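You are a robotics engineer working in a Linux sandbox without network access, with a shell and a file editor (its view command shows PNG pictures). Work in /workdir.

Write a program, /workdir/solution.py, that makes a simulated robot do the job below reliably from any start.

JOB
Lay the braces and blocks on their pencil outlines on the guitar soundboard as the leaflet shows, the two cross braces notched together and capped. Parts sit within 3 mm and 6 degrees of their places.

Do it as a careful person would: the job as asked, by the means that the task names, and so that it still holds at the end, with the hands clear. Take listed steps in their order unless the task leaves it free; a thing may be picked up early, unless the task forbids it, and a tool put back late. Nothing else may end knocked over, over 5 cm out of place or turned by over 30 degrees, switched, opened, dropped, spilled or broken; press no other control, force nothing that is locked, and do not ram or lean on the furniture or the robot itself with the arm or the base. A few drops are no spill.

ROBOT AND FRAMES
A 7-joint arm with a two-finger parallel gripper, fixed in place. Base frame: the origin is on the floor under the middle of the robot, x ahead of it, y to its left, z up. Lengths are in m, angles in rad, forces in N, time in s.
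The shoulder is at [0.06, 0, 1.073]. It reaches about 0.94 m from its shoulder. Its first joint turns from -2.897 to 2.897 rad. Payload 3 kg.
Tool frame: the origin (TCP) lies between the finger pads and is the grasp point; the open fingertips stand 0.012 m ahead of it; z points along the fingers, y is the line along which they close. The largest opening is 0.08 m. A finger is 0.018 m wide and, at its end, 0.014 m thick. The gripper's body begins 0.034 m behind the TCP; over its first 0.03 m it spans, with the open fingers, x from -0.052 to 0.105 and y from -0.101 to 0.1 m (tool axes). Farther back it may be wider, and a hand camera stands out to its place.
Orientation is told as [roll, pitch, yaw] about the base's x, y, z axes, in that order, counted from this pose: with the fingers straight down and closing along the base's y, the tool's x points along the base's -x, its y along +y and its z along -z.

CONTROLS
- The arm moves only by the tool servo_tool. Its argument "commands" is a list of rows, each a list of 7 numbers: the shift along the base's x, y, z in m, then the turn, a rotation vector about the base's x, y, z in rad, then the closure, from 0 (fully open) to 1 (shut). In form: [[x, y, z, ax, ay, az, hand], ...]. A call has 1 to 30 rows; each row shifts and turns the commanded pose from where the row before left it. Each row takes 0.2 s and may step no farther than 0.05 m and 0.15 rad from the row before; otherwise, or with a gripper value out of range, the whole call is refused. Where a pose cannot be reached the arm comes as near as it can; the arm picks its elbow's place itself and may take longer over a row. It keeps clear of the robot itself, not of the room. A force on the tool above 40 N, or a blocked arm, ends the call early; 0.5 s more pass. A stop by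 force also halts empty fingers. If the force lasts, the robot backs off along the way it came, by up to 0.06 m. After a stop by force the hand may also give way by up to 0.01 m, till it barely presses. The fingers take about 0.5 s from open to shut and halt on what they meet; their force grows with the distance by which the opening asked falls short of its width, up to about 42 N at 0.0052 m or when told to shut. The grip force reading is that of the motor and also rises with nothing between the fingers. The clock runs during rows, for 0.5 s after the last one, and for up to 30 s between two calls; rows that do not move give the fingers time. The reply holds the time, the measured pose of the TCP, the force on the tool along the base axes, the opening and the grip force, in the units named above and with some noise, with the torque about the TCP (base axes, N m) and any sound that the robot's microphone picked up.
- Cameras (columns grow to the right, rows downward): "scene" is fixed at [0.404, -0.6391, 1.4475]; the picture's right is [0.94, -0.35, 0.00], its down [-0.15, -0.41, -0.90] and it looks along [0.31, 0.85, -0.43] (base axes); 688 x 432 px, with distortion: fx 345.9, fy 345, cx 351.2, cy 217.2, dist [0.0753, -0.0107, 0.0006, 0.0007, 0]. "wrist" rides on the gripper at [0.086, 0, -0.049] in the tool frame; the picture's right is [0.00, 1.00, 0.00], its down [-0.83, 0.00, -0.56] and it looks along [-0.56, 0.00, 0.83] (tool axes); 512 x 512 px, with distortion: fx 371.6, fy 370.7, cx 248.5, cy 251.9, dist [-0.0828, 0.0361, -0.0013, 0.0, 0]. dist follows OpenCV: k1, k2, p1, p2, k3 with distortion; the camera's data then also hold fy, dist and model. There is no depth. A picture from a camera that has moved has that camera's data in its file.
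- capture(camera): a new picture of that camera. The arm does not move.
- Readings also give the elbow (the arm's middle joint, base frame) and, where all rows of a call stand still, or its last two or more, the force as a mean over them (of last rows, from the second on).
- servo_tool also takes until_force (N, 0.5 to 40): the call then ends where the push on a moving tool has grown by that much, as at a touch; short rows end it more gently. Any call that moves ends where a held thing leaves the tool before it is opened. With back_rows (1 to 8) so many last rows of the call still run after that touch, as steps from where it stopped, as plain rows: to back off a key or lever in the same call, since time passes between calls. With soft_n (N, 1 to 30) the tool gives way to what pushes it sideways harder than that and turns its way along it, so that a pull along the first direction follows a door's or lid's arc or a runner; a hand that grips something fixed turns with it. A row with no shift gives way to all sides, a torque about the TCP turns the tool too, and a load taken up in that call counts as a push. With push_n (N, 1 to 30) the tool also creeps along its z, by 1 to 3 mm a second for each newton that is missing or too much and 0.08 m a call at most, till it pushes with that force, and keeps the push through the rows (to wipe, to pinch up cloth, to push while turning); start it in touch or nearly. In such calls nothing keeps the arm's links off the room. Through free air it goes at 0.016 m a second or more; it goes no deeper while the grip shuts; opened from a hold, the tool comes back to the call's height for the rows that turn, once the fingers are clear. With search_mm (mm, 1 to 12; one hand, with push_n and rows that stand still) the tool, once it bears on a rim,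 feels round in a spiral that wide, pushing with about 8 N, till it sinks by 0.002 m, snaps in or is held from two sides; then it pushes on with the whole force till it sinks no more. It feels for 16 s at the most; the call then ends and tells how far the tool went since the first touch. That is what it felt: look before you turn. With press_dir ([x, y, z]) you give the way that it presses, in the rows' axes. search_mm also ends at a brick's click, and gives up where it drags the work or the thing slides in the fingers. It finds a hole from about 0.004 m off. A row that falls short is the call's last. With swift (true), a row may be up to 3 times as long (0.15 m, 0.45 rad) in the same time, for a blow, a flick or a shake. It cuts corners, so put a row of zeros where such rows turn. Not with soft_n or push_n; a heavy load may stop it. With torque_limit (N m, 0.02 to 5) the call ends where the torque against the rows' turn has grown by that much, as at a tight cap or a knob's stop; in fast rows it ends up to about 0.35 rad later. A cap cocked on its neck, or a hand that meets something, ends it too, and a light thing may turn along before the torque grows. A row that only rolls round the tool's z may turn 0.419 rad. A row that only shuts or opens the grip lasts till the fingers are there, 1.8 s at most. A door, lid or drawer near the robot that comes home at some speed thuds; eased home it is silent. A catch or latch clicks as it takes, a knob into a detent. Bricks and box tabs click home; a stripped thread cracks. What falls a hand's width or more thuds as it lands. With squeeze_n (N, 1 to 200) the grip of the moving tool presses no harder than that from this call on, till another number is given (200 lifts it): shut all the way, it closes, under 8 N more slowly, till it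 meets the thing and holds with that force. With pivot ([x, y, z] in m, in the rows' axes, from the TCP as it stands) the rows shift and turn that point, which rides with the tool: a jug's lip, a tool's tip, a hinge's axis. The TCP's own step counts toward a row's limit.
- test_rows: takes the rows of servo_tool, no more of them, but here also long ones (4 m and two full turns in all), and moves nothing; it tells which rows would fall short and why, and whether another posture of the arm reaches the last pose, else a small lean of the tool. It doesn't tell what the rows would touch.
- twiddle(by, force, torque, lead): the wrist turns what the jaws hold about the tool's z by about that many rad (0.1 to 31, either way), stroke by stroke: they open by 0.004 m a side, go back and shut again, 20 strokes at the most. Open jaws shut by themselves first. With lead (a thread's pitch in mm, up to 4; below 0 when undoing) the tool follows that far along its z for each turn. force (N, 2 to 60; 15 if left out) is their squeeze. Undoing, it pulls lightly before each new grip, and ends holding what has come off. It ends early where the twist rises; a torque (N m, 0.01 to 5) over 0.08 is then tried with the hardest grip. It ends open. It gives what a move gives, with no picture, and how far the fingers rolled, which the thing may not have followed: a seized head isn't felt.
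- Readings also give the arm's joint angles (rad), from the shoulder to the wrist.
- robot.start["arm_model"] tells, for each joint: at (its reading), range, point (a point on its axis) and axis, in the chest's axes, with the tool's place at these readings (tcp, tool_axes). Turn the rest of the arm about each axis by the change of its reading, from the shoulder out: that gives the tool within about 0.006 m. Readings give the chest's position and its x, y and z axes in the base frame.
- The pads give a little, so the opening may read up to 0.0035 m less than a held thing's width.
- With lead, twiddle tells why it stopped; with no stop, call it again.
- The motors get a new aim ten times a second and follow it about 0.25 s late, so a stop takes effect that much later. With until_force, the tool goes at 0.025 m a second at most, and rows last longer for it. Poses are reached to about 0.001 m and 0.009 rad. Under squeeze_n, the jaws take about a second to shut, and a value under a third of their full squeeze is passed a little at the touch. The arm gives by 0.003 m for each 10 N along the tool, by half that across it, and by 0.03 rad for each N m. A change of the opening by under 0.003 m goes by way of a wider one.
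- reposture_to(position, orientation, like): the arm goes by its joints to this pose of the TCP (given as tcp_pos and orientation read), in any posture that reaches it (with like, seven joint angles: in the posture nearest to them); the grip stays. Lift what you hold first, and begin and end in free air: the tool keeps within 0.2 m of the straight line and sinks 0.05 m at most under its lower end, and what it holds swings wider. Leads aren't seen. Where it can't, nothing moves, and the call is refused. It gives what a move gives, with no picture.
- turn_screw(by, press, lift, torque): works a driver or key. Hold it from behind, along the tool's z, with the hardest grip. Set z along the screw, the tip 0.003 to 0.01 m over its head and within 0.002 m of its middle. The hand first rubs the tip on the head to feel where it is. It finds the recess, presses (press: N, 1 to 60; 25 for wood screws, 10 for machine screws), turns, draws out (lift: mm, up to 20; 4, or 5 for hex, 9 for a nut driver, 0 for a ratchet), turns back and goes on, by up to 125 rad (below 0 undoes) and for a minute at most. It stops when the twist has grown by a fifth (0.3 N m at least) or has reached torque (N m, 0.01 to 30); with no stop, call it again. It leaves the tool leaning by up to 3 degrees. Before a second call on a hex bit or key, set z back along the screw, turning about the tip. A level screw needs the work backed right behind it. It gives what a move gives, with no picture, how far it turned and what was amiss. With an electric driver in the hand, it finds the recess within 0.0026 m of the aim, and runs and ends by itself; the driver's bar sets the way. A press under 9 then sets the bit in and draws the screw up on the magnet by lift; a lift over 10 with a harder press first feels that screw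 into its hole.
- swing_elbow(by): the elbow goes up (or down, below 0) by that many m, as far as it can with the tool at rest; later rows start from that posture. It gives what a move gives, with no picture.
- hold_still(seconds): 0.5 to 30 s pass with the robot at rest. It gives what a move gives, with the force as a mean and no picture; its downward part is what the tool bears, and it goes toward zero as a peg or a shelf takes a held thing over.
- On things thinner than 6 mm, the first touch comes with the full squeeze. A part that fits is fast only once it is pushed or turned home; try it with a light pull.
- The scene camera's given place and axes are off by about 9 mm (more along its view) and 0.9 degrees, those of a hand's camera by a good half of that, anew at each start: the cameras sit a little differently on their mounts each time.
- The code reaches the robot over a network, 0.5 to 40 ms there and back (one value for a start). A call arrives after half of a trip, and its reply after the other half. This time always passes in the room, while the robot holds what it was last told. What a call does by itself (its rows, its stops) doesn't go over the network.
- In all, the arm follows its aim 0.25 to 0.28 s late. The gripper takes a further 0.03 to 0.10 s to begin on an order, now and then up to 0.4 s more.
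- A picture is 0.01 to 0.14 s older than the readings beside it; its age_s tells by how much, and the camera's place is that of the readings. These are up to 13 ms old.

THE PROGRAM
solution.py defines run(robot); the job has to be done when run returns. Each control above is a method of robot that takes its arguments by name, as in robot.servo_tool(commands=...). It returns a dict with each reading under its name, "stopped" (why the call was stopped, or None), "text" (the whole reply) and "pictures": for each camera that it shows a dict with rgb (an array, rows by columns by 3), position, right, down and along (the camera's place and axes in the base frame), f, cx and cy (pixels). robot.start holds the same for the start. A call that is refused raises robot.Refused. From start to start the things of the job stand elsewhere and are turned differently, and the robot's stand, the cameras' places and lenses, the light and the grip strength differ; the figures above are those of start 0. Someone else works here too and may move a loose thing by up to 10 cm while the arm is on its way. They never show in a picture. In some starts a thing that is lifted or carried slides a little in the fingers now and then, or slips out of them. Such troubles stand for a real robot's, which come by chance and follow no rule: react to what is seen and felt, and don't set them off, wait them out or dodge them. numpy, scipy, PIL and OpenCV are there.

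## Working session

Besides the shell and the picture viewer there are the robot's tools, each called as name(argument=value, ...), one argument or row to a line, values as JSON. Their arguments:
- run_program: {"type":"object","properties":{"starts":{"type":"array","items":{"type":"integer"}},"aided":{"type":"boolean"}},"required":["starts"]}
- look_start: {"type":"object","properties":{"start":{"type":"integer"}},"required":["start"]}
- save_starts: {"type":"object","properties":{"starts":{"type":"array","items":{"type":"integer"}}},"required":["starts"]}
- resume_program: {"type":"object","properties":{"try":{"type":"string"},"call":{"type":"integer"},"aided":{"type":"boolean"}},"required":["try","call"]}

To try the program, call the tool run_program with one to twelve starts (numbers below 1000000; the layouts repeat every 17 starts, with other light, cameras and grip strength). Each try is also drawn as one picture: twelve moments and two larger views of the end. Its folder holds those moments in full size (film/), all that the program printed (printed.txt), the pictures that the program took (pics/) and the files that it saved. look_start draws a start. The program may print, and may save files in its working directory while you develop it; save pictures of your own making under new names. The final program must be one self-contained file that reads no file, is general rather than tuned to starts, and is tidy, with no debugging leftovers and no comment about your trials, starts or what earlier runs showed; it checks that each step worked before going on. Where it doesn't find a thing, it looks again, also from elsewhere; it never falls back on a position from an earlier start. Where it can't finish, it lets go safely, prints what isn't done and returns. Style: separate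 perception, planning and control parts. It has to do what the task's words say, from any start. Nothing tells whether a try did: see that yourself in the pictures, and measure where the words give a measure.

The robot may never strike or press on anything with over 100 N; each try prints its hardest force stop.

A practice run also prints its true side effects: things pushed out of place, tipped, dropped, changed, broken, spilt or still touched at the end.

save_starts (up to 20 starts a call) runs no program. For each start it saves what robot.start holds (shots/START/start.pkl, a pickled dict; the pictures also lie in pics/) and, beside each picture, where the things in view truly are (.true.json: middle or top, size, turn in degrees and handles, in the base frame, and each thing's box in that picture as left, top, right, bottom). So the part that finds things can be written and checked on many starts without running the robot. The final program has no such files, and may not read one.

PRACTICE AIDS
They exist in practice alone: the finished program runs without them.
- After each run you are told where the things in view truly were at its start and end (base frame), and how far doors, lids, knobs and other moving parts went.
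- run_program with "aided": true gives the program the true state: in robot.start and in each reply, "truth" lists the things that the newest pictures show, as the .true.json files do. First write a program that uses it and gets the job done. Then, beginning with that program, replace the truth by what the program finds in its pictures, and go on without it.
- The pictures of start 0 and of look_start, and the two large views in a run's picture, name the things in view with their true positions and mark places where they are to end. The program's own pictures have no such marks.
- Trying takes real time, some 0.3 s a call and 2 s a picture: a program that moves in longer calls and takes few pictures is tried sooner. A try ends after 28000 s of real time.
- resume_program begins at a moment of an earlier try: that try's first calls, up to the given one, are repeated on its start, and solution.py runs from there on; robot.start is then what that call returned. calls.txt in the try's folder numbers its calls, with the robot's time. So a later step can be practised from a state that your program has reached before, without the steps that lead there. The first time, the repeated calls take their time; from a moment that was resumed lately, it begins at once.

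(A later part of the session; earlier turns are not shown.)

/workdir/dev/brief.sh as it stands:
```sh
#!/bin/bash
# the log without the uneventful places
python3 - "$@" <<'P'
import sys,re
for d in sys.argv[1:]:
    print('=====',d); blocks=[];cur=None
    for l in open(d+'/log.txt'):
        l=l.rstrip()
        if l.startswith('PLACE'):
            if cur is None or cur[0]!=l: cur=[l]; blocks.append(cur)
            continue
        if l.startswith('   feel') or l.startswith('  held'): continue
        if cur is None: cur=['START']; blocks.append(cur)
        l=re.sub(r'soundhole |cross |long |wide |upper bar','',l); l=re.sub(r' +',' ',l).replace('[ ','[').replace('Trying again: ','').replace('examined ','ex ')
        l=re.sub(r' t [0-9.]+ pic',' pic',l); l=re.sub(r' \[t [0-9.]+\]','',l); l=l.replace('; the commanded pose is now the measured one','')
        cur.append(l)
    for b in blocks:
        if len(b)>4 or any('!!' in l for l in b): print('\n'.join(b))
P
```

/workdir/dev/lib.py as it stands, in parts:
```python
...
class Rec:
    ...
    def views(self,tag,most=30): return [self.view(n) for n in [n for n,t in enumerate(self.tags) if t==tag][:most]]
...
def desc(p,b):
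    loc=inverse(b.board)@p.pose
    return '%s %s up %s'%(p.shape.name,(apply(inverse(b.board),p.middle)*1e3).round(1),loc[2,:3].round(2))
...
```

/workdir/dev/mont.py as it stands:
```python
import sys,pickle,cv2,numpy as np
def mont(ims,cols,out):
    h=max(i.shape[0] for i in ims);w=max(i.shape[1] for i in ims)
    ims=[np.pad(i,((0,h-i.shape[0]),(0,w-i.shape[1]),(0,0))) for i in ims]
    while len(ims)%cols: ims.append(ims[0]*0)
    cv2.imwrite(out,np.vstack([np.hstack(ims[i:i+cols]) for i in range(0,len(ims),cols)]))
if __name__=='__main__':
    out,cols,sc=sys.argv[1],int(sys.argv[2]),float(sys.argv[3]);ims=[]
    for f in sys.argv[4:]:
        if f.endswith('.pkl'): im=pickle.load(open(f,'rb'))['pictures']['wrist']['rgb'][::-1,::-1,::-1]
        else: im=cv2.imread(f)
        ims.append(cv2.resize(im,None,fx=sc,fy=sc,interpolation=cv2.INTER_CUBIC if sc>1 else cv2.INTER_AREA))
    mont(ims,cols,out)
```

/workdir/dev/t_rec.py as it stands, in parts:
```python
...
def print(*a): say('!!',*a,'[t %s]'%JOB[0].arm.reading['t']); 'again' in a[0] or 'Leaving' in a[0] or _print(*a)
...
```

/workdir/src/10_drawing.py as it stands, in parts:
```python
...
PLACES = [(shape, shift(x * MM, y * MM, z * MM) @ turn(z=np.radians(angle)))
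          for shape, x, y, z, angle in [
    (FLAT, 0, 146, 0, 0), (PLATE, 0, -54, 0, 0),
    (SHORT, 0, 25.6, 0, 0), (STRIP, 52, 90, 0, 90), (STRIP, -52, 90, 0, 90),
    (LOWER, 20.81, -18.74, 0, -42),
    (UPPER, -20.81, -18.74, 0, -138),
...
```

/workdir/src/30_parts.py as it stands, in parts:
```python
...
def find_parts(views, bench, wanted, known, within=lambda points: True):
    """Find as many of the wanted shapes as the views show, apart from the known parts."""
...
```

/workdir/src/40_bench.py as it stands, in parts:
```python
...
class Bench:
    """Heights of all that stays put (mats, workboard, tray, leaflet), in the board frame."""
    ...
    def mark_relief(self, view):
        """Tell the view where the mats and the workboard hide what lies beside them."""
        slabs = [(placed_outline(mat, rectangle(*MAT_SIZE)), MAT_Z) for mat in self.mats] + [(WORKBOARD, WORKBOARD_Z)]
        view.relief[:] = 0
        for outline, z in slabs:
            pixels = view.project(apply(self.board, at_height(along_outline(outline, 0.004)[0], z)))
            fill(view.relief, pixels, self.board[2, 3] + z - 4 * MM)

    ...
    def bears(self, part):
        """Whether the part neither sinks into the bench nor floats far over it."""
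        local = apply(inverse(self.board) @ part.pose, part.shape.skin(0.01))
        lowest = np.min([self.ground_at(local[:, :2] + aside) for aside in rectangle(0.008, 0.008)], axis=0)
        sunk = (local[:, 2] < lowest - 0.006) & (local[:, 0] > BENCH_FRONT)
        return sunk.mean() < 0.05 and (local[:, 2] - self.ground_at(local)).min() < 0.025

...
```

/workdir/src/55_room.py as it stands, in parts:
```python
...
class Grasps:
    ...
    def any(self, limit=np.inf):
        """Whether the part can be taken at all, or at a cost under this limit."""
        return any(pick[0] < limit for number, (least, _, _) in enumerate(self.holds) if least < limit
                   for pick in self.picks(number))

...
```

```bash
cd /workdir; dev/brief.sh runs/022_start5{1,2,3,4,5,6,9} runs/022_start6{0,1,2} | grep -v swing_elbow | sed 's/err None None //' | awk '/^(PLACE|=====|START)/{if(n>3||e)printf "%s",b; b="";n=0;e=0} {b=b $0 "\n"; if($0!~/^PLACE/)n++; if($0~/!!|=====|CALL|SOUND/)e=1} END{printf "%s",b}' | cut -c1-170
```

```text
===== runs/022_start51
PLACE 5 lower cross brace
 ex upper brace [8. 361.8 -4.5] yaw -1.4 tilt 0.0 fit 0.65 pic 63
 ex lower brace [-41.6 476. -7.8] yaw -38.8 tilt 4.3 fit 0.74 pic 66
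 take lower brace [-0. 0. 18.1] lean 4/0 open 0.019 cost 1.0 to [21. -19. 0.]
 ex lower brace [21.8 -19. 7.5] yaw -42.3 tilt 0.0 fit 0.76 pic 70
PLACE 16 tail block
 ex tail block [-177.9 -334.5 4. ] yaw 72.5 tilt 0.0 fit 0.55 pic 143
 take tail block [0. 0. 45.] lean 0/0 open 0.028 cost 0.2 to [0. -195. 0.]
 ex tail block [-0.1 -194.6 28. ] yaw -0.4 tilt 0.0 fit 0.52 pic 147
review changed []
!! All parts lie on their outlines.
===== runs/022_start52
PLACE 2 short soundhole block
 ex short block [-184.1 12.8 -19.5] yaw 51.7 tilt 0.0 fit 0.59 pic 42
 take short block [2.1 -0. 14.8] lean 10/10 open 0.014 cost 7.6 to [32. 352. -12.]
!! the short block has been moved.
 ex short block [-184. 12.7 -19.5] yaw 51.9 tilt 0.0 fit 0.68 pic 46
 take short block [2.1 -0. 14.8] lean 10/10 open 0.014 cost 10.1 to [32. 352. -12.]
!! the fingers met something over the short block.
 ex short block [-184. 12.7 -19.5] yaw 51.5 tilt 0.0 fit 0.66 pic 50
 take short block [-9.9 0. 15.8] lean 20/20 open 0.019 cost 12.0 to [32. 352. -12.]
 ex short block [31.4 352.8 -7.5] yaw -0.2 tilt 0.0 fit 0.68 pic 54
 take short block [0. 0. 13.3] lean 0/0 open 0.019 cost 0.2 to [0. 26. 0.]
 ex short block [-0.4 26.1 4.5] yaw 0.8 tilt 0.0 fit 0.74 pic 58
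PLACE 4 soundhole strip
 ex strip [-130.6 314.6 -1. ] yaw 180.0 tilt 0.0 fit 0.78 pic 68
 take strip [-0. 0. 13.] lean 0/0 open 0.022 cost 0.2 to [-52. 90. 0.]
 CALL 382 reposture_to t 594.0 stopped: None F [0.4, -0.3, -0.2] z [0.476, -0.0601, 1.0034]
 ex strip [-51.7 90.5 3. ] yaw -90.1 tilt 0.0 fit 0.63 pic 72
PLACE 8 thick upper bar
 ex thick [57.5 -424.7 -4. ] yaw 179.9 tilt 0.0 fit 0.65 pic 96
 take thick [-0. 0. 19.5] lean 0/0 open 0.022 cost 0.8 to [0. 123. 0.]
 ex thick [-1.2 123.8 8. ] yaw 179.9 tilt 0.0 fit 0.57 pic 100
 take thick [-0. 0. 19.5] lean 0/0 open 0.022 cost 0.9 to [0. 123. 0.]
 ex thick [0.3 123.1 8. ] yaw 179.8 tilt 0.0 fit 0.52 pic 104
PLACE 9 long tone bar
 ex tone bar [-175.7 -147.2 -18. ] yaw 90.3 tilt 0.0 fit 0.50 pic 107
 take tone bar [-93.9 0. 16.4] lean 10/10 open 0.018 cost 18.7 to [2. 413. -12.]
 ex tone bar [57.5 -382.6 -6. ] yaw 180.0 tilt 0.0 fit 0.69 pic 111
 take tone bar [-0. 0. 13.9] lean 0/0 open 0.018 cost 0.1 to [11. -115. 0.]
 ex tone bar [11.1 -115.2 5.1] yaw 167.5 tilt 0.6 fit 0.73 pic 115
PLACE 10 long tone bar
 ex tone bar [1.3 411.9 -6. ] yaw 179.9 tilt 0.0 fit 0.73 pic 118
 take tone bar [-0. 0. 13.9] lean 0/0 open 0.018 cost 0.2 to [-17. -148. 0.]
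 ex tone bar [-15.6 -147.7 5.2] yaw 164.7 tilt 1.1 fit 0.70 pic 122
 take tone bar [-0. 0. 15.1] lean 1/0 open 0.018 cost 0.4 to [-17. -148. 0.]
 ex tone bar [-18.1 -148.2 6. ] yaw 165.0 tilt 0.0 fit 0.57 pic 126
PLACE 12 finger brace
 ex finger brace [42.4 -286.7 -7. ] yaw 179.7 tilt 0.0 fit 0.70 pic 136
 take finger brace [-0. 0. 13.5] lean 0/0 open 0.018 cost 0.0 to [67. -18. 0.]
!! the finger brace has been moved.
 poor fit 0.00 pic 140
search_near ['finger brace [-19.8 -327.7 -7.3] yaw 173.5 tilt 0.6']
!! the finger brace isn't where it was seen.
 ex finger brace [-37.4 -286.9 -7. ] yaw 179.7 tilt 0.0 fit 0.64 pic 148
 take finger brace [-2.1 0. 15. ] lean 10/10 open 0.018 cost 1.1 to [67. -18. 0.]
 ex finger brace [66.9 -18.7 5. ] yaw -132.0 tilt 0.0 fit 0.57 pic 152
PLACE 16 tail block
 ex tail block [218.9 -323.8 4. ] yaw -154.7 tilt 0.0 fit 0.58 pic 176
 take tail block [0. 0. 45.] lean 0/0 open 0.028 cost 0.0 to [0. -195. 0.]
 ex tail block [1.7 -195.2 28. ] yaw -179.7 tilt 0.0 fit 0.47 pic 180
 take tail block [0. 0. 45.] lean 0/0 open 0.028 cost 0.0 to [0. -195. 0.]
 ex tail block [0.4 -195.3 28. ] yaw -179.6 tilt 0.0 fit 0.47 pic 184
review changed []
!! All parts lie on their outlines.
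===== runs/022_start53
PLACE 5 lower cross brace
 ex lower brace [6.6 407.6 -4.5] yaw -0.4 tilt 0.0 fit 0.70 pic 63
 take lower brace [0. 0. 18.1] lean 0/0 open 0.019 cost 0.8 to [21. -19. 0.]
 ex lower brace [20.5 -17.5 7.5] yaw -42.1 tilt 0.0 fit 0.67 pic 67
 take lower brace [0. 0. 18.1] lean 0/0 open 0.019 cost 0.9 to [21. -19. 0.]
 ex lower brace [20.8 -19.1 6.6] yaw -42.1 tilt 1.4 fit 0.78 pic 71
 take lower brace [0. 0. 20.5] lean 1/0 open 0.019 cost 1.3 to [21. -19. 0.]
 ex lower brace [21. -19.4 7.5] yaw -42.0 tilt 0.0 fit 0.70 pic 75
PLACE 6 upper cross brace
 ex upper brace [84.8 450.1 -16.5] yaw 178.5 tilt 0.0 fit 0.65 pic 78
 take upper brace [-0. 0. 25.] lean 0/0 open 0.019 cost 6.5 to [-24. 411. -12.]
 ex upper brace [-23.5 410.9 -4.5] yaw 179.8 tilt 0.0 fit 0.55 pic 82
 take upper brace [-0. 0. 18.1] lean 0/0 open 0.019 cost 0.7 to [-21. -19. 0.]
 ex upper brace [-20.9 -18.5 7.5] yaw -138.4 tilt 0.0 fit 0.70 pic 86
PLACE 16 tail block
 ex tail block [-83.3 -351.8 16. ] yaw 139.0 tilt 0.0 fit 0.49 pic 152
 take tail block [0. 0. 45.] lean 0/0 open 0.028 cost 0.1 to [0. -195. 0.]
 ex tail block [0.4 -194.7 28. ] yaw -179.1 tilt 0.0 fit 0.46 pic 156
review changed []
!! All parts lie on their outlines.
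===== runs/022_start54
PLACE 10 long tone bar
 ex tone bar [-66. -413. -6.] yaw 88.6 tilt 0.0 fit 0.68 pic 98
 ex neck block [7.1 -416. 16. ] yaw 53.7 tilt 0.0 fit 0.56 pic 101
 take neck block [0. 0. 45.] lean 0/0 open 0.040 cost 0.2 to [1. 412. -12.]
 ex tone bar [-65.9 -412.9 -6. ] yaw 88.6 tilt 0.0 fit 0.53 pic 105
 take tone bar [-2.1 0. 19. ] lean 10/10 open 0.018 cost 2.1 to [-17. -148. 0.]
 ex tone bar [-16.8 -148.2 6. ] yaw 165.2 tilt 0.0 fit 0.65 pic 109
PLACE 16 tail block
 ex tail block [-141.1 -359.2 16. ] yaw 56.0 tilt 0.0 fit 0.61 pic 147
 take tail block [0. 0. 45.] lean 0/0 open 0.028 cost 0.1 to [0. -195. 0.]
 ex tail block [0.2 -194.3 28. ] yaw -0.1 tilt 0.0 fit 0.53 pic 151
review changed ['upper brace']
PLACE 6 upper cross brace
 ex upper brace [-20.4 -18.7 7.5] yaw -138.0 tilt 0.0 fit 0.74 pic 160
!! All parts lie on their outlines.
===== runs/022_start55
PLACE 16 tail block
 ex tail block [204.8 -316.7 4. ] yaw 0.5 tilt 0.0 fit 0.49 pic 140
 take tail block [0. 0. 45.] lean 0/0 open 0.028 cost 0.1 to [0. -195. 0.]
 ex tail block [0.4 -194.9 28. ] yaw -0.4 tilt 0.0 fit 0.53 pic 144
review changed ['lower brace', 'upper brace']
PLACE 7 lap cap
 ex lap cap [-2.1 -0.8 17.5] yaw 139.0 tilt 0.0 fit 0.72 pic 169
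 take lap cap [-0. 0. 14.2] lean 0/0 open 0.019 cost 0.9 to [0. 0. 15.]
 ex lap cap [-0.4 -0.5 17.5] yaw 138.1 tilt 0.0 fit 0.73 pic 173
review changed []
!! All parts lie on their outlines.
===== runs/022_start56
PLACE 4 soundhole strip
 ex strip [-130.9 314.7 -1. ] yaw -179.9 tilt 0.0 fit 0.74 pic 56
 take strip [-0. 0. 13.] lean 0/0 open 0.022 cost 0.2 to [-52. 90. 0.]
 CALL 288 reposture_to t 411.6 stopped: None F [0.3, -0.8, -0.5] z [0.474, -0.0684, 1.0027]
 ex strip [-52.5 90.1 3. ] yaw -90.4 tilt 0.0 fit 0.69 pic 60
PLACE 9 long tone bar
 ex tone bar [208.5 -212.4 -18. ] yaw 83.8 tilt 0.0 fit 0.66 pic 91
 take tone bar [-70. 0. 13.7] lean 0/0 open 0.018 cost 5.0 to [1. 412. -12.]
 ex tone bar [58. -340.4 -6. ] yaw 179.9 tilt 0.0 fit 0.57 pic 95
 take tone bar [-0. 0. 13.9] lean 0/0 open 0.018 cost 0.1 to [11. -115. 0.]
 ex tone bar [10.5 -115.2 5.1] yaw 167.6 tilt 1.1 fit 0.73 pic 99
PLACE 16 tail block
 ex tail block [-82.6 -505.3 4. ] yaw -140.7 tilt 0.0 fit 0.57 pic 144
 take tail block [0. 0. 45.] lean 0/0 open 0.028 cost 0.1 to [0. -195. 0.]
 ex tail block [0.6 -194.3 28. ] yaw -179.3 tilt 0.0 fit 0.46 pic 148
review changed ['tone bar', 'tail block']
PLACE 16 tail block
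 ex tail block [0.7 -194. 28. ] yaw -179.7 tilt 0.0 fit 0.47 pic 160
!! All parts lie on their outlines.
===== runs/022_start59
PLACE 2 short soundhole block
 CALL 201 reposture_to t 272.0 stopped: None F [1.6, 1.3, 0.4] z [0.4744, 0.0697, 1.0028]
 ex short block [92.8 412.8 -7.5] yaw 81.3 tilt 0.0 fit 0.67 pic 42
 take short block [0. 0. 13.3] lean 0/0 open 0.019 cost 0.1 to [0. 26. 0.]
 CALL 226 servo_tool t 310.5 stopped: stopped in row 7: the held thing left the tool F [-1.3, 0.2, 0.3] z [0.5817, 0.1159, 0.8065]
search_near ['short block [8.5 79.3 3.9] yaw -169.7 tilt 0.3']
!! the part slipped out of the fingers.
review changed []
 ex short block [8.3 79.6 4.2] yaw -168.8 tilt 3.8 fit 0.64 pic 57
 take short block [-0. 0. 13.3] lean 4/0 open 0.019 cost 0.3 to [0. 26. 0.]
 ex short block [-0.8 25.1 4.5] yaw -180.0 tilt 0.0 fit 0.74 pic 61
PLACE 4 soundhole strip
 ex strip [-108.4 320.9 -1. ] yaw -176.7 tilt 0.0 fit 0.79 pic 71
 take strip [-0. 0. 13.] lean 0/0 open 0.022 cost 0.2 to [-52. 90. 0.]
!! the fingers didn't shut on the strip.
 ex strip [-108.2 320.7 -1. ] yaw -176.6 tilt 0.0 fit 0.80 pic 75
 take strip [-12.1 0. 14.5] lean 10/10 open 0.022 cost 1.9 to [-52. 90. 0.]
 ex strip [-52.8 90.4 3. ] yaw -90.0 tilt 0.0 fit 0.84 pic 79
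PLACE 13 finger brace
 ex finger brace [-37.5 -286.9 -7. ] yaw 179.7 tilt 0.0 fit 0.70 pic 138
 take finger brace [-0. 0. 13.5] lean 0/0 open 0.018 cost 0.2 to [-67. -18. 0.]
!! the finger brace has been moved.
 poor fit 0.00 pic 145
search_near ['finger brace [-112.9 -342.5 -6.9] yaw -179.6 tilt 0.2']
!! the finger brace isn't where it was seen.
 ex finger brace [-117.4 -286.8 -7. ] yaw 180.0 tilt 0.0 fit 0.61 pic 153
 take finger brace [-0. 0. 13.5] lean 0/0 open 0.018 cost 0.2 to [-67. -18. 0.]
 ex finger brace [-66.6 -17.8 5. ] yaw -48.2 tilt 0.0 fit 0.67 pic 157
PLACE 16 tail block
 ex tail block [7.1 -515.5 4. ] yaw -69.0 tilt 0.0 fit 0.63 pic 174
 take tail block [0. 0. 45.] lean 0/0 open 0.028 cost 0.2 to [0. -195. 0.]
 ex tail block [0.3 -194.8 28. ] yaw 1.0 tilt 0.0 fit 0.48 pic 178
review changed []
!! All parts lie on their outlines.
===== runs/022_start60
PLACE 10 long tone bar
 ex tone bar [-177.2 -376. -18. ] yaw 86.7 tilt 0.0 fit 0.56 pic 98
 ex neck block [-90.9 -499. 4. ] yaw 71.1 tilt 0.0 fit 0.56 pic 101
 take neck block [0. 0. 45.] lean 0/0 open 0.040 cost 0.3 to [85. 408. -12.]
 ex tone bar [-177.2 -376. -18. ] yaw 86.7 tilt 0.0 fit 0.54 pic 105
 take tone bar [-94.1 0. 15.5] lean 20/20 open 0.018 cost 8.6 to [55. 333. -12.]
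 ex tone bar [54.9 332.9 -6. ] yaw -0.4 tilt 0.0 fit 0.57 pic 109
 take tone bar [-12.1 0. 22.6] lean 10/10 open 0.018 cost 3.4 to [-17. -148. 0.]
 ex tone bar [-16.8 -147.8 6. ] yaw -15.0 tilt 0.0 fit 0.79 pic 113
PLACE 12 finger brace
 ex finger brace [42.7 -286.5 -7. ] yaw 179.8 tilt 0.0 fit 0.66 pic 123
 take finger brace [0. 0. 13.5] lean 0/0 open 0.018 cost 0.3 to [67. -18. 0.]
!! the finger brace has been moved.
 poor fit 0.00 pic 127
search_near ['finger brace [106.8 -335.7 -7. ] yaw -174.8 tilt 0.9']
!! the finger brace isn't where it was seen.
 ex finger brace [-37.3 -286.7 -7. ] yaw 179.9 tilt 0.0 fit 0.62 pic 135
 take finger brace [-4.1 0. 16. ] lean 20/20 open 0.018 cost 2.3 to [67. -18. 0.]
 ex finger brace [66.5 -18.7 5. ] yaw -132.7 tilt 0.0 fit 0.44 pic 139
PLACE 16 tail block
 ex tail block [-74. -396.9 16. ] yaw 74.4 tilt 0.0 fit 0.47 pic 163
 take tail block [0. 0. 45.] lean 0/0 open 0.028 cost 0.2 to [-0. -195. 0.]
 ex tail block [0.9 -194.5 28. ] yaw 0.3 tilt 0.0 fit 0.49 pic 167
review changed []
!! All parts lie on their outlines.
===== runs/022_start61
PLACE 1 bridge plate
 ex bridge plate [74.5 274.1 -2. ] yaw 0.5 tilt 0.0 fit 0.57 pic 35
 take bridge plate [0. 0. 13.] lean 0/0 open 0.044 cost 0.2 to [-0. -54. 0.]
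 ex bridge plate [1.2 -54.7 2. ] yaw -0.3 tilt 0.0 fit 0.70 pic 39
 take bridge plate [0. 0. 13.] lean 0/0 open 0.044 cost 0.1 to [-0. -54. 0.]
 ex bridge plate [0.7 -53.9 2. ] yaw -0.2 tilt 0.0 fit 0.63 pic 43
PLACE 2 short soundhole block
 ex short block [-180. 48. -19.5] yaw 63.2 tilt 0.0 fit 0.50 pic 46
 take short block [-7.9 0. 14.8] lean 10/10 open 0.014 cost 7.3 to [32. -428. -12.]
 ex short block [32.7 -427.6 -7.5] yaw 0.2 tilt 0.0 fit 0.64 pic 50
 take short block [0. 0. 13.3] lean 0/0 open 0.019 cost 0.1 to [-0. 26. 0.]
 ex short block [0.3 25.8 4.5] yaw 0.4 tilt 0.0 fit 0.66 pic 54
PLACE 7 lap cap
 CALL 519 reposture_to t 729.1 stopped: None F [-0.5, -1.3, -0.5] z [0.4733, 0.0767, 1.0032]
 poor fit 0.13 pic 85
 CALL 529 reposture_to t 750.8 stopped: None F [-0.3, -1.2, 0.2] z [0.4732, 0.0761, 1.0023]
 CALL 546 reposture_to t 780.4 stopped: None F [0.5, 0.3, 0.2] z [0.4728, 0.0768, 1.0024]
search_near []
!! the lap cap isn't where it was seen.
survey 17 parts
 ex lap cap [-60.2 273. -1.5] yaw -179.7 tilt 0.0 fit 0.40 pic 117
 take lap cap [-0. 0. 14.2] lean 0/0 open 0.019 cost 0.9 to [-0. 0. 15.]
 ex lap cap [0.5 -0.6 17.5] yaw 137.6 tilt 0.0 fit 0.69 pic 121
PLACE 16 tail block
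 ex tail block [-71.6 -471. 4. ] yaw 174.4 tilt 0.0 fit 0.44 pic 180
 take tail block [0. 0. 45.] lean 0/0 open 0.028 cost 0.0 to [0. -195. 0.]
 ex tail block [1.3 -194.6 28. ] yaw -179.3 tilt 0.0 fit 0.47 pic 184
 take tail block [0. 0. 45.] lean 0/0 open 0.028 cost 0.1 to [0. -195. 0.]
 ex tail block [-0.1 -194.7 28. ] yaw -179.2 tilt 0.0 fit 0.48 pic 188
review changed ['lower brace']
PLACE 5 lower cross brace
 ex lower brace [21.5 -18.7 7.5] yaw -42.5 tilt 0.0 fit 0.70 pic 197
!! All parts lie on their outlines.
===== runs/022_start62
PLACE 16 tail block
 ex tail block [137.8 -233.2 4.1] yaw 177.7 tilt 72.9 fit 0.64 pic 140
 take tail block [0. 11. 45.] lean 23/43 open 0.068 cost 7.6 to [-88. -428. -11.]
 ex tail block [-88.2 -428.9 16. ] yaw 179.5 tilt 0.0 fit 0.67 pic 144
 take tail block [0. 0. 45.] lean 0/0 open 0.028 cost 0.0 to [0. -195. 0.]
 ex tail block [-0.1 -195.6 28. ] yaw 179.5 tilt 0.0 fit 0.47 pic 148
review changed []
!! All parts lie on their outlines.
```

```bash
cd /workdir; cat > dev/surv.py <<'P'
# surv.py run : all options of the first survey, by tone
exec(open('dev/lib.py').read())
run=sys.argv[1]; R=Rec('runs/'+run); vs=R.views('survey',18); b=Bench(R.board,vs); R.bench=b
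for v in vs: b.mark_relief(v)
_c=crispness
def crispness(part,views,others):
    r=_c(part,views,others)
    if any(k in part.shape.name for k in sys.argv[2:]): print('     ',desc(part,b),'crisp %.2f seen %.1f'%(r,part.seen),b.bears(part))
    return r
_b=blobs
def blobs(views,bench,tone,stout,known):
    r=list(_b(views,bench,tone,stout,known)); print('blobs',tone,stout,[((p.mean(0)*1e3).round().tolist(),len(p),round(np.linalg.norm(np.ptp(p[:,:2],axis=0))*1e3)) for p in r]); return r
for p in find_parts(vs,b,[s for s,_ in PLACES],[]): print(desc(p,b),'%.2f'%p.fit)
P
timeout 300 python3 dev/surv.py 022_start58 short strip | cut -c1-900
```

```text
blobs spruce False [([-190.0, -346.0, -15.0], 878, 196), ([-186.0, -26.0, -18.0], 53, 22), ([-130.0, 316.0, -3.0], 244, 47), ([9.0, 388.0, -3.0], 1104, 299), ([-118.0, -287.0, -8.0], 155, 48), ([-80.0, 525.0, -18.0], 412, 121), ([-56.0, 316.0, -2.0], 186, 39), ([-37.0, -287.0, -8.0], 159, 48), ([50.0, -382.0, -5.0], 918, 201), ([53.0, -423.0, -4.0], 1249, 194), ([57.0, 477.0, -18.0], 562, 170), ([71.0, 316.0, -5.0], 1320, 169), ([43.0, -286.0, -9.0], 157, 48), ([122.0, -287.0, -9.0], 159, 50), ([323.0, 562.0, -5.0], 489, 101)]
      short soundhole block [-186.   -25.6  -19.9] up [-0.01 -0.    1.  ] crisp 0.65 seen 5.2 True
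      short soundhole block [-186.5  -25.1  -19.6] up [-0.01  1.   -0.02] crisp 0.52 seen 5.3 True
      short soundhole block [-185.5  -25.   -20.8] up [-0.61  0.   -0.79] crisp 0.42 seen 5.2 False
      soundhole strip [-130.4  315.3   -1. ] up [ 0.01 -0.    1.  ] crisp 0.80 seen 4.4 True
      soundhole strip [-130.2  317.3   -2.9] up [-0.  1.  0.] crisp 0.55 seen 4.5 True
      soundhole strip [-116.4 -288.7   -7.4] up [0.05 0.   1.  ] crisp 0.34 seen 4.6 True
      soundhole strip [-116.7 -286.5   -7.9] up [0. 1. 0.] crisp 0.75 seen 4.6 True
      short soundhole block [-50.1 316.8  -0.7] up [-0.13  0.01  0.99] crisp 0.59 seen 4.1 True
      short soundhole block [-49.6 315.8  -1.7] up [-0.02  1.   -0.  ] crisp 0.75 seen 4.1 True
      soundhole strip [-60.3 315.3  -1.1] up [-0.01  0.    1.  ] crisp 0.65 seen 3.8 True
      soundhole strip [ -38.3 -288.8   -7.2] up [ 0.06 -0.    1.  ] crisp 0.35 seen 6.8 True
      soundhole strip [ -37.6 -286.6   -7.8] up [0.01 1.   0.  ] crisp 0.65 seen 6.8 True
      soundhole strip [  42.3 -288.9   -7.8] up [0.01 0.   1.  ] crisp 0.32 seen 6.9 True
      soundhole strip [  42.5 -286.6   -7.8] up [0. 1. 0.] crisp 0.71 seen 6.9 True
      soundhole strip [ 123.4 -288.7  -10.2] up [-0. -0.  1.] crisp 0.30 seen 5.5 True
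      soundhole strip [ 121.4 -286.6   -7.8] up [-0.02  1.    0.  ] crisp 0.67 seen 5.4 True
blobs dark False [([-228.0, 686.0, 0.0], 136, 36), ([-214.0, 697.0, -4.0], 37, 23), ([-6.0, 212.0, -17.0], 581, 311), ([-72.0, -507.0, -11.0], 654, 73), ([-65.0, 773.0, -12.0], 34, 19), ([-48.0, 270.0, -4.0], 160, 37), ([-4.0, -509.0, -14.0], 939, 77), ([88.0, 268.0, -10.0], 1635, 139)]
blobs dark True [([-232.0, 689.0, 2.0], 37, 15), ([-72.0, -508.0, -2.0], 645, 71), ([-49.0, 271.0, 9.0], 33, 13), ([-4.0, -509.0, -4.0], 915, 76), ([87.0, 268.0, -5.0], 1519, 128)]
blobs spruce False [([-186.0, -26.0, -18.0], 53, 22), ([-80.0, 525.0, -18.0], 412, 121), ([-68.0, 317.0, 3.0], 55, 16), ([57.0, 477.0, -18.0], 562, 170), ([323.0, 562.0, -5.0], 489, 101)]
      soundhole strip [-196.2  -31.8  -18.6] up [0.09 1.   0.  ] crisp 0.31 seen 4.4 True
      soundhole strip [-175.5  -19.9  -19.8] up [0.02 1.   0.  ] crisp 0.43 seen 3.5 True
      soundhole strip [-47.3 515.2 -17.8] up [-0. -0.  1.] crisp 0.49 seen 3.5 True
      soundhole strip [-115.5  539.3  -21. ] up [-0.09  0.    1.  ] crisp 0.44 seen 4.5 True
      soundhole strip [-50.1 514.3 -13.9] up [-0.02  1.    0.  ] crisp 0.61 seen 3.7 True
      soundhole strip [-115.   537.1  -19.8] up [-0.21  0.98  0.  ] crisp 0.60 seen 4.6 True
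      soundhole strip [123.6 455.  -25.8] up [0.15 0.   0.99] crisp 0.54 seen 4.8 False
      soundhole strip [  9.3 493.6 -16. ] up [-0.11 -0.01  0.99] crisp 0.37 seen 4.8 True
      soundhole strip [120.4 454.8 -21.5] up [ 0.16  0.99 -0.  ] crisp 0.55 seen 5.1 False
      soundhole strip [  9.2 493.6 -14.7] up [ 0.05  1.   -0.  ] crisp 0.51 seen 4.9 True
      soundhole strip [295.7 574.1 -21.3] up [ 0.17 -0.03  0.99] crisp 0.16 seen 2.8 True
      soundhole strip [286.6 571.5 -36.7] up [0.95 0.29 0.1 ] crisp 0.14 seen 3.5 False
bridge plate [ 86.6 269.4  -2.1] up [0.01 0.   1.  ] 0.90
finger brace [ 122.8 -286.5   -7.1] up [ 0. -0.  1.] 0.88
finger brace [-117.6 -286.4   -7.4] up [-0.  0.  1.] 0.85
finger brace [  42.7 -286.4   -6.9] up [-0. -0.  1.] 0.85
finger brace [ -37.9 -286.5   -7.1] up [ 0.03 -0.    1.  ] 0.84
soundhole strip [-130.4  315.3   -1. ] up [ 0.01 -0.    1.  ] 0.80
wide flat brace [ 71.3 315.4  -1.4] up [-0. -0.  1.] 0.79
long tone bar [  58.  -382.4   -6. ] up [-0.  0.  1.] 0.78
long tone bar [-190.5 -348.1  -19.3] up [-0. -1.  0.] 0.78
thick upper bar [  58.3 -424.5   -3.4] up [0. 0. 1.] 0.77
short soundhole block [-49.6 315.8  -1.7] up [-0.02  1.   -0.  ] 0.75
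upper cross brace [  3.8 389.2  -4.1] up [0. 0. 1.] 0.69
tail block [ -72.1 -507.5    5.5] up [0. 0. 1.] 0.68
neck block [  -4.  -508.5    4.6] up [0. 0. 1.] 0.67
lap cap [-48.4 269.5  -2.7] up [-0.04 -0.    1.  ] 0.57
lower cross brace [  3.1 495.9 -15.7] up [0. 0. 1.] 0.81
soundhole strip [-175.5  -19.9  -19.8] up [0.02 1.   0.  ] 0.43
```

```bash
cd /workdir; timeout 300 python3 dev/surv.py 022_start61 cap | cut -c1-900; grep -n -A22 "PLACE 7" runs/022_start55/log.txt | grep -v CALL | cut -c1-160 | head -70
```

```text
blobs spruce False [([-60.0, 486.0, -17.0], 848, 297), ([-180.0, 48.0, -17.0], 44, 22), ([-142.0, 318.0, -1.0], 242, 47), ([-12.0, 413.0, -5.0], 1240, 299), ([-118.0, -287.0, -9.0], 172, 49), ([-4.0, -359.0, -6.0], 843, 201), ([-72.0, 319.0, -2.0], 260, 47), ([20.0, -317.0, -7.0], 710, 203), ([-38.0, -287.0, -9.0], 173, 49), ([59.0, 320.0, -4.0], 1343, 169), ([42.0, -287.0, -9.0], 160, 49), ([122.0, -287.0, -9.0], 158, 48), ([187.0, -324.0, -14.0], 1230, 192), ([320.0, 564.0, -6.0], 524, 99)]
blobs dark False [([-231.0, 678.0, -1.0], 74, 34), ([-228.0, 696.0, -1.0], 98, 52), ([-233.0, 757.0, 6.0], 19, 18), ([-229.0, 651.0, -4.0], 20, 17), ([-185.0, -446.0, -8.0], 1357, 96), ([-218.0, 695.0, -2.0], 62, 26), ([-4.0, -229.0, -15.0], 743, 314), ([-152.0, 211.0, -16.0], 19, 10), ([-102.0, 212.0, -15.0], 177, 83), ([-90.0, 721.0, -3.0], 343, 66), ([-72.0, -470.0, -11.0], 820, 74), ([-60.0, 273.0, -4.0], 169, 38), ([47.0, 212.0, -16.0], 451, 215), ([76.0, 272.0, -11.0], 1654, 139), ([12.0, 725.0, -4.0], 26, 26), ([22.0, 732.0, -4.0], 62, 28), ([77.0, -657.0, 4.0], 19, 13), ([81.0, 707.0, -4.0], 38, 25), ([111.0, 28.0, 0.0], 44, 18), ([108.0, -663.0, -8.0], 28, 14), ([134.0, -661.0, -5.0], 51, 23), ([184.0, -665.0, -9.0], 49, 25), ([195.0, -657.0, 4.0], 41, 19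), ([224.0, -658.0, 1.0], 69, 27), ([310.0, -660.0, -4.0], 98, 38), ([337.0, -662.0, -5.0], 43, 30), ([356.0, -661.0, -4.0], 3
      lap cap [-231.5  677.8    9.2] up [ 0.1  -0.    0.99] crisp 0.00 seen 0.0 False
      lap cap [-233.2  678.7    7. ] up [0.06 1.   0.  ] crisp 0.00 seen 0.0 False
      lap cap [-227.9  692.1    2.9] up [ 0.33 -0.    0.94] crisp 0.00 seen 0.0 True
      lap cap [-226.9  690.7    5.5] up [0.23 0.97 0.  ] crisp 0.00 seen 0.0 True
      lap cap [-60.3 272.2   0.3] up [ 0.03 -0.    1.  ] crisp 0.38 seen 4.4 True
      lap cap [-60.5 272.2   0.4] up [0.08 1.   0.  ] crisp 0.36 seen 4.4 True
      lap cap [ 325.9 -679.   -44.1] up [ 0.28 -0.05  0.96] crisp 0.32 seen 2.1 False
      lap cap [ 312.4 -668.3  -25.8] up [0.36 0.93 0.05] crisp 0.33 seen 2.2 False
      lap cap [ 345.1 -675.9  -36.3] up [0.01 0.07 1.  ] crisp 0.42 seen 1.5 False
      lap cap [ 350.3 -676.7  -36.3] up [-0.03  1.   -0.05] crisp 0.31 seen 1.3 False
      lap cap [ 357.2 -668.5  -19.6] up [0.04 0.04 1.  ] crisp 0.51 seen 1.1 True
      lap cap [ 356.7 -669.3  -20.3] up [0.13 0.99 0.03] crisp 0.33 seen 1.1 True
      lap cap [ 384.  -669.1  -20.7] up [-0.15  0.01  0.99] crisp 0.46 seen 1.1 True
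      lap cap [ 372.7 -663.7   -7.1] up [ 0.14  0.99 -0.  ] crisp 0.33 seen 1.1 True
blobs dark True [([-185.0, -445.0, -0.0], 1213, 87), ([-72.0, -470.0, -3.0], 719, 69), ([-61.0, 273.0, -2.0], 114, 28), ([76.0, 273.0, -6.0], 1505, 129)]
finger brace [ 122.5 -286.6   -7.3] up [0.01 0.   1.  ] 0.88
finger brace [  42.7 -286.6   -7. ] up [0.03 0.   1.  ] 0.84
bridge plate [ 74.5 274.4  -2.1] up [0.01 0.02 1.  ] 0.83
long tone bar [  19.5 -316.7   -6.1] up [ 0. -0.  1.] 0.79
finger brace [ -38.4 -286.7   -7. ] up [-0.03 -0.    1.  ] 0.79
thick upper bar [ 188.6 -321.7  -17.1] up [ 0. -0.  1.] 0.78
finger brace [-118.  -286.9   -7.2] up [-0.01 -0.    1.  ] 0.77
soundhole strip [-142.5  318.5   -1. ] up [-0.  0.  1.] 0.75
long tone bar [  -5.5 -358.7   -6.5] up [0. 0. 1.] 0.74
upper cross brace [-59.2 486.3 -16.5] up [0. 0. 1.] 0.73
wide flat brace [ 59.4 320.4  -1.1] up [ 0. -0.  1.] 0.72
soundhole strip [-72.6 319.   -0.7] up [-0.02 -0.    1.  ] 0.68
lower cross brace [-11.5 413.5  -4.2] up [0. 0. 1.] 0.67
tail block [ -71.5 -470.5    5.5] up [-0.    0.01  1.  ] 0.63
neck block [-183.  -443.6   10.8] up [-0.31  0.    0.95] 0.56
short soundhole block [-180.1   48.2  -18.7] up [-0.07  0.    1.  ] 0.55
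lap cap [ 357.2 -668.5  -19.6] up [0.04 0.04 1.  ] 0.51
86:PLACE 7 lap cap
87-  examined lap cap [-37.4 268.3  -1.5] yaw -177.7 tilt 0.0 fit 0.49 err None None t 654.0 pic 77
88-  take lap cap [-0.   0.  14.2] lean 0/0 open 0.019 cost 0.9 to [ 0.  0. 15.]
89-   feel False [ 0.25 -0.05 -1.05] [-0.    0.11 -0.  ] [-0.1, 0.0, 0.5]
90-   feel False [ 0.25 -0.25  0.45] [ 0. -0. -0.] [-1.1, 0.8, -0.3]
91-  held w 5.7 f 20.2 [ 0.   0.  13.9]
92-   feel False [0.3 0.4 0.5] [-0.13  0.12 -0.11] [0.8, -0.2, 0.3]
93-   feel True [-0.1 -0.2  5.4] [ 0.13 -0.12 -0.11] [-0.2, 0.1, -0.6]
94:PLACE 7 lap cap
95-  examined lap cap [-0.3  0.  17.5] yaw 138.3 tilt 0.0 fit 0.74 err None None t 697.2 pic 81
96-PLACE 8 thick upper bar
97-  examined thick upper bar [  57.  -424.6   -4. ] yaw 179.9 tilt 0.0 fit 0.70 err None None t 716.1 pic 84
98-  take thick upper bar [-0.   0.  19.5] lean 0/0 open 0.022 cost 0.9 to [  0. 123.   0.]
99-   feel False [ 1.28 -1.46  0.45] [-0.29 -0.11 -0.02] [0.5, 0.3, 0.1]
100-   feel False [ 0.68 -1.26  0.75] [0.06 0.23 0.09] [0.2, 0.1, 0.5]
101-  held w 9.5 f 19.8 [ 0.6 -0.  20.2]
102-   feel False [ 0.05 -0.33  0.6 ] [ 0.06 -0.11 -0.  ] [0.0, 0.1, 0.3]
103-   feel True [0.75 0.37 5.8 ] [-0.23  0.17 -0.  ] [0.3, 0.3, 0.6]
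104-PLACE 8 thick upper bar
105-  examined thick upper bar [  0.7 123.2   8. ] yaw 179.9 tilt 0.0 fit 0.53 err None None t 769.9 pic 88
106-PLACE 9 long tone bar
107-  examined long tone bar [  57.1 -340.7   -6. ] yaw 180.0 tilt 0.0 fit 0.69 err None None t 788.8 pic 91
108-  take long tone bar [-0.   0.  13.9] lean 0/0 open 0.018 cost 0.1 to [  11. -115.    0.]
109-   feel False [-0.64  1.31  0.05] [0.11 0.   0.02] [-0.1, 1.1, 0.4]
110-   feel False [-0.14  0.71  0.05] [0.11 0.   0.02] [0.2, 0.6, 0.1]
111-  held w 5.4 f 20.3 [-0.1 -0.  14. ]
112-   feel False [ 0.67  0.24 -1.  ] [-0.02 -0.11 -0.31] [-0.6, -0.4, -0.9]
113-   feel True [-1.13 -0.46  5.8 ] [-0.02 -0.11 -0.31] [0.7, 0.0, -0.7]
114-   feel True [ 0.17 -0.06  5.8 ] [-0.02 -0.11  0.21] [-1.1, 0.5, 0.2]
115-PLACE 9 long tone bar
116-  examined long tone bar [  11.6 -114.9    5.1] yaw 167.9 tilt 0.2 fit 0.71 err None None t 837.3 pic 95
--
209:PLACE 7 lap cap
210-  examined lap cap [-2.1 -0.8 17.5] yaw 139.0 tilt 0.0 fit 0.72 err None None t 1503.9 pic 169
211-  take lap cap [-0.   0.  14.2] lean 0/0 open 0.019 cost 0.9 to [ 0.  0. 15.]
212-   feel False [ 0.19 -1.71  0.35] [0.19 0.22 0.29] [-0.5, 0.4, 0.3]
213-   feel False [-0.41  0.99 -1.65] [ 0.11  0.13 -0.22] [-0.1, 0.3, 0.5]
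214-  held w 6.1 f 20.2 [-1.1  0.  12.5]
215-   feel True [-0.39 -0.43  2.9 ] [-0.12 -0.13  0.  ] [0.1, -0.5, 0.1]
216:PLACE 7 lap cap
217-  examined lap cap [-0.4 -0.5 17.5] yaw 138.1 tilt 0.0 fit 0.73 err None None t 1542.6 pic 173
221-review changed []
222-!! All parts lie on their outlines. [t 1568.7]
```

```bash
cd /workdir; sed -n '60,86p;116,222p' runs/022_start55/log.txt | grep -v -E "swing_elbow|PLACE" | sed 's/err None None//' | cut -c1-130
```

```text
  examined lower cross brace [-26.4 387.4  -4.5] yaw -4.9 tilt 0.0 fit 0.66  t 470.2 pic 63
  take lower cross brace [ 0.   0.  18.1] lean 0/0 open 0.019 cost 0.9 to [ 21. -19.   0.]
   feel False [-0.03  0.68  0.95] [0.12 0.11 0.04] [0.0, 0.1, 0.7]
   feel False [0.67 1.18 1.65] [-0.25 -0.27  0.04] [-1.1, 0.8, 0.0]
   feel False [0.47 0.98 0.25] [0.01 0.12 0.04] [-0.4, 0.2, -0.1]
  held w 6.6 f 19.6 [ 0.2  0.  18.2]
   feel False [ 0.11  0.5  -0.5 ] [ 0.12 -0.03 -0.  ] [0.9, -0.5, 0.2]
   feel True [ 0.91 -0.6   5.5 ] [ 0.05 -0.12  0.  ] [0.8, -0.4, 0.5]
   feel True [-0.39 -0.2   5.4 ] [ 0.12 -0.03 -0.  ] [0.4, -0.1, -0.9]
  examined lower cross brace [ 20.4 -18.7   7.5] yaw -42.1 tilt 0.0 fit 0.67  t 533.5 pic 67
  examined upper cross brace [-17.3 486.4 -16.5] yaw -176.7 tilt 0.0 fit 0.66  t 556.5 pic 70
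  take upper cross brace [-0.   0.  18.1] lean 0/0 open 0.019 cost 0.7 to [-21. -19.   0.]
   feel False [-1.66 -1.09  0.25] [-0.1  -0.29  0.2 ] [0.1, -0.3, 0.6]
   feel False [-1.26 -0.79  1.45] [-0.11 -0.01 -0.08] [0.2, 0.2, 0.7]
   feel False [-1.76  0.11  1.55] [-0.11 -0.01 -0.08] [0.0, 0.1, -0.5]
  held w 6.6 f 26.2 [-1.   0.  19.5]
   feel True [1.04 0.22 9.1 ] [ 0.28 -0.14 -0.12] [-0.5, -0.1, 0.0]
   feel True [-0.53 -1.04  2.8 ] [-0.15  0.17 -0.12] [0.2, -1.0, 0.2]
   feel True [-0.51 -0.02  2.8 ] [-0.11  0.13 -0.12] [-0.2, 0.2, 0.5]
   feel True [0.89 0.78 2.6 ] [-0.15  0.17  0.4 ] [0.1, -0.1, 0.8]
   feel True [-1.51 -0.12  2.6 ] [ 0.11 -0.13 -0.12] [0.2, 0.2, 0.4]
   feel True [0.59 0.28 2.6 ] [-0.15  0.17 -0.06] [0.0, 0.2, -1.0]
  examined upper cross brace [-20.4 -18.6   7.5] yaw -138.0 tilt 0.0 fit 0.73  t 635.7 pic 74
  examined long tone bar [  11.6 -114.9    5.1] yaw 167.9 tilt 0.2 fit 0.71  t 837.3 pic 95
  examined long tone bar [  57.  -382.8   -6. ] yaw 179.9 tilt 0.0 fit 0.76  t 856.6 pic 98
  take long tone bar [-0.   0.  13.9] lean 0/0 open 0.018 cost 0.1 to [ -17. -148.    0.]
   feel False [ 0.59  1.05 -0.65] [ 0.    0.23 -0.1 ] [0.7, -0.2, -0.2]
   feel False [-0.41  0.05 -1.25] [ 0.    0.23 -0.1 ] [-0.5, -0.3, 1.4]
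  held w 5.0 f 20.0 [-0.6  0.  12.5]
   feel False [-0.57  0.84  0.1 ] [-0.03 -0.11  0.22] [0.0, -0.5, -0.4]
   feel True [-0.17 -0.06  5.9 ] [-0.03 -0.11  0.22] [-0.6, 0.5, 1.2]
  examined long tone bar [ -16.3 -148.3    5.2] yaw 165.2 tilt 0.3 fit 0.70  t 903.7 pic 102
  examined finger brace [ 122.2 -286.8   -7. ] yaw 179.9 tilt 0.0 fit 0.71  t 922.6 pic 105
  take finger brace [-0.   0.  13.5] lean 0/0 open 0.018 cost 0.0 to [ 98. -46.   0.]
   feel False [-0.52 -0.78 -0.05] [-0.17  0.12 -0.31] [0.3, -0.2, 0.4]
   feel False [-0.02  0.12 -0.05] [ 0.23 -0.17 -0.31] [-1.2, -0.4, -0.1]
  held w 5.6 f 20.3 [-0.   0.  13.5]
   feel False [ 0.57 -1.39  0.6 ] [0.08 0.09 0.18] [-0.4, 0.1, -0.1]
   feel True [-0.95  0.08  5.7 ] [0.08 0.09 0.18] [-0.2, -0.8, 0.9]
   feel True [ 0.45 -0.72  5.9 ] [-0.27 -0.3  -0.27] [0.6, -0.5, 0.9]
  examined finger brace [ 98.5 -47.1   5. ] yaw -132.5 tilt 0.0 fit 0.56  t 974.9 pic 109
  examined finger brace [  42.1 -286.7   -7. ] yaw 179.8 tilt 0.0 fit 0.74  t 991.8 pic 112
  take finger brace [-0.   0.  13.5] lean 0/0 open 0.018 cost 0.0 to [ 67. -18.   0.]
   feel False [-0.17 -0.41  0.25] [-0.11  0.11  0.11] [-0.5, 0.6, 0.1]
   feel False [-0.47 -1.11 -0.35] [-0.11  0.11  0.11] [-0.8, 0.5, -0.2]
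  held w 5.2 f 20.2 [-0.5  0.  13.2]
   feel False [ 0.82 -0.01  1.  ] [ 0.33 -0.06  0.07] [0.2, 1.2, -0.1]
   feel True [-0.71  0.76  5.8 ] [-0.    0.   -0.22] [-0.4, 0.2, 1.6]
  examined finger brace [ 66.  -17.6   5. ] yaw -132.4 tilt 0.0 fit 0.51  t 1042.0 pic 116
  examined finger brace [ -38.  -286.7   -7. ] yaw 179.8 tilt 0.0 fit 0.69  t 1059.2 pic 119
  take finger brace [-2.1  0.  15. ] lean 10/10 open 0.018 cost 1.3 to [-67. -18.   0.]
   feel False [-0.    1.78  0.58] [0.11 0.2  0.02] [0.6, 0.6, 0.6]
   feel False [ 0.1   0.38 -0.62] [-0.17 -0.09  0.07] [-0.2, 0.3, -0.1]
  held w 5.2 f 20.1 [-0.3  0.  14.5]
   feel False [ 0.96 -1.11 -0.2 ] [0.09 0.08 0.01] [-0.3, -0.2, 0.2]
   feel True [-0.36 -1.1   5.6 ] [0.09 0.08 0.01] [0.0, 0.7, 1.1]
   feel True [ 0.14 -0.5   5.7 ] [0.09 0.08 0.01] [0.0, 0.5, 0.2]
  examined finger brace [-66.7 -18.5   4.3] yaw -48.0 tilt 1.4 fit 0.78  t 1111.1 pic 123
  examined finger brace [-117.9 -286.7   -7. ] yaw 179.7 tilt 0.0 fit 0.68  t 1124.5 pic 126
  take finger brace [-14.1   0.   20.8] lean 20/20 open 0.018 cost 4.3 to [-98. -47.   0.]
   feel False [-0.29 -0.41  0.82] [ 0.    0.4  -0.26] [-0.6, 0.0, -0.2]
   feel False [-0.29  0.39  0.02] [0.11 0.05 0.04] [0.4, -0.5, -0.2]
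  held w 5.0 f 20.1 [ 5.7 -0.  24.4]
   feel False [-0.43  0.25  0.7 ] [-0.24 -0.07  0.14] [-0.1, 0.1, -0.1]
   feel True [1.16 0.16 5.7 ] [ 0.42 -0.13  0.08] [-0.6, -0.5, 0.3]
   feel True [0.36 0.06 5.6 ] [-0.06  0.24  0.06] [-0.2, 0.2, -0.3]
  examined finger brace [-98.1 -46.4   4.2] yaw 132.2 tilt 0.9 fit 0.76  t 1172.5 pic 130
  examined neck block [-138.8 -390.8   16. ] yaw 150.4 tilt 0.0 fit 0.56  t 1191.2 pic 133
  take neck block [ 0.  0. 45.] lean 0/0 open 0.040 cost 0.1 to [  0. 174.   0.]
   feel False [-0.89 -0.76  1.35] [ 0.15 -0.08  0.1 ] [0.3, -0.4, 0.4]
   feel False [1.31 0.44 1.55] [ 0.15 -0.08  0.1 ] [0.1, -0.4, -0.1]
   feel False [ 0.61 -0.56  0.35] [ 0.15 -0.08  0.1 ] [-0.3, 0.0, 0.5]
  held w 27.7 f 17.9 [ 0.8 -0.  45.4]
   feel False [-1.12 -0.13  0.6 ] [-0.23  0.12 -0.12] [0.5, -0.8, -0.3]
   feel True [0.38 0.07 6.1 ] [ 0.17 -0.17 -0.06] [-0.1, -0.1, 0.1]
  examined neck block [  0.6 174.1  28. ] yaw 179.9 tilt 0.0 fit 0.48  t 1241.9 pic 137
  examined tail block [ 204.8 -316.7    4. ] yaw 0.5 tilt 0.0 fit 0.49  t 1280.9 pic 140
  take tail block [ 0.  0. 45.] lean 0/0 open 0.028 cost 0.1 to [   0. -195.    0.]
   feel False [-0.78 -3.1   1.75] [-0.52  0.22 -0.08] [0.1, 0.3, -0.2]
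   feel False [ 0.12 -1.5  -0.05] [-0.11 -0.06 -0.02] [0.1, 0.9, 0.0]
  held w 15.6 f 18.9 [ 0.4  0.  45.1]
   feel False [ 1.02 -1.73  0.8 ] [ 0.11 -0.06  0.4 ] [1.1, -0.7, -0.2]
   feel True [-1.48  1.17  5.7 ] [ 0.11 -0.06 -0.12] [0.3, 0.7, 0.0]
   feel True [ 0.82 -0.43  6.  ] [ 0.11 -0.06 -0.12] [0.1, 0.0, 0.1]
   feel True [ 0.02 -0.03  5.7 ] [ 0.11 -0.06 -0.12] [1.1, 0.3, -0.8]
  examined tail block [   0.4 -194.9   28. ] yaw -0.4 tilt 0.0 fit 0.53  t 1342.1 pic 144
review changed ['lower cross brace', 'upper cross brace']
  examined lower cross brace [ 21.3 -18.6   7.5] yaw -43.3 tilt 0.0 fit 0.76  t 1387.7 pic 153
  take lower cross brace [10.   0.  18.1] lean 0/0 open 0.019 cost 1.6 to [ 21. -19.   0.]
   feel False [-0.2  -0.92  0.25] [-0.05  0.2  -0.09] [1.2, -0.6, -0.6]
   feel False [ 1.3   0.08 -0.05] [ 0.21 -0.2  -0.03] [-0.2, -0.1, -0.1]
  held w 6.7 f 23.1 [10.5  0.  18.1]
   feel True [-0.6  -0.84  3.  ] [-0.16 -0.01  0.29] [0.0, 0.0, 0.2]
   feel True [0.8  0.66 3.  ] [ 0.24  0.01 -0.17] [0.3, -0.5, -0.2]
   feel True [-0.4   0.36  2.8 ] [-0.01  0.16  0.  ] [0.3, -0.1, -0.1]
  examined lower cross brace [ 20.3 -17.6   7.5] yaw -42.1 tilt 0.0 fit 0.65  t 1442.2 pic 157
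  examined upper cross brace [-20.9 -18.7   7.5] yaw -137.1 tilt 0.0 fit 0.69  t 1458.7 pic 160
review changed ['lap cap']
  examined lap cap [-2.1 -0.8 17.5] yaw 139.0 tilt 0.0 fit 0.72  t 1503.9 pic 169
  take lap cap [-0.   0.  14.2] lean 0/0 open 0.019 cost 0.9 to [ 0.  0. 15.]
   feel False [ 0.19 -1.71  0.35] [0.19 0.22 0.29] [-0.5, 0.4, 0.3]
   feel False [-0.41  0.99 -1.65] [ 0.11  0.13 -0.22] [-0.1, 0.3, 0.5]
  held w 6.1 f 20.2 [-1.1  0.  12.5]
   feel True [-0.39 -0.43  2.9 ] [-0.12 -0.13  0.  ] [0.1, -0.5, 0.1]
  examined lap cap [-0.4 -0.5 17.5] yaw 138.1 tilt 0.0 fit 0.73  t 1542.6 pic 173
review changed []
!! All parts lie on their outlines. [t 1568.7]
```

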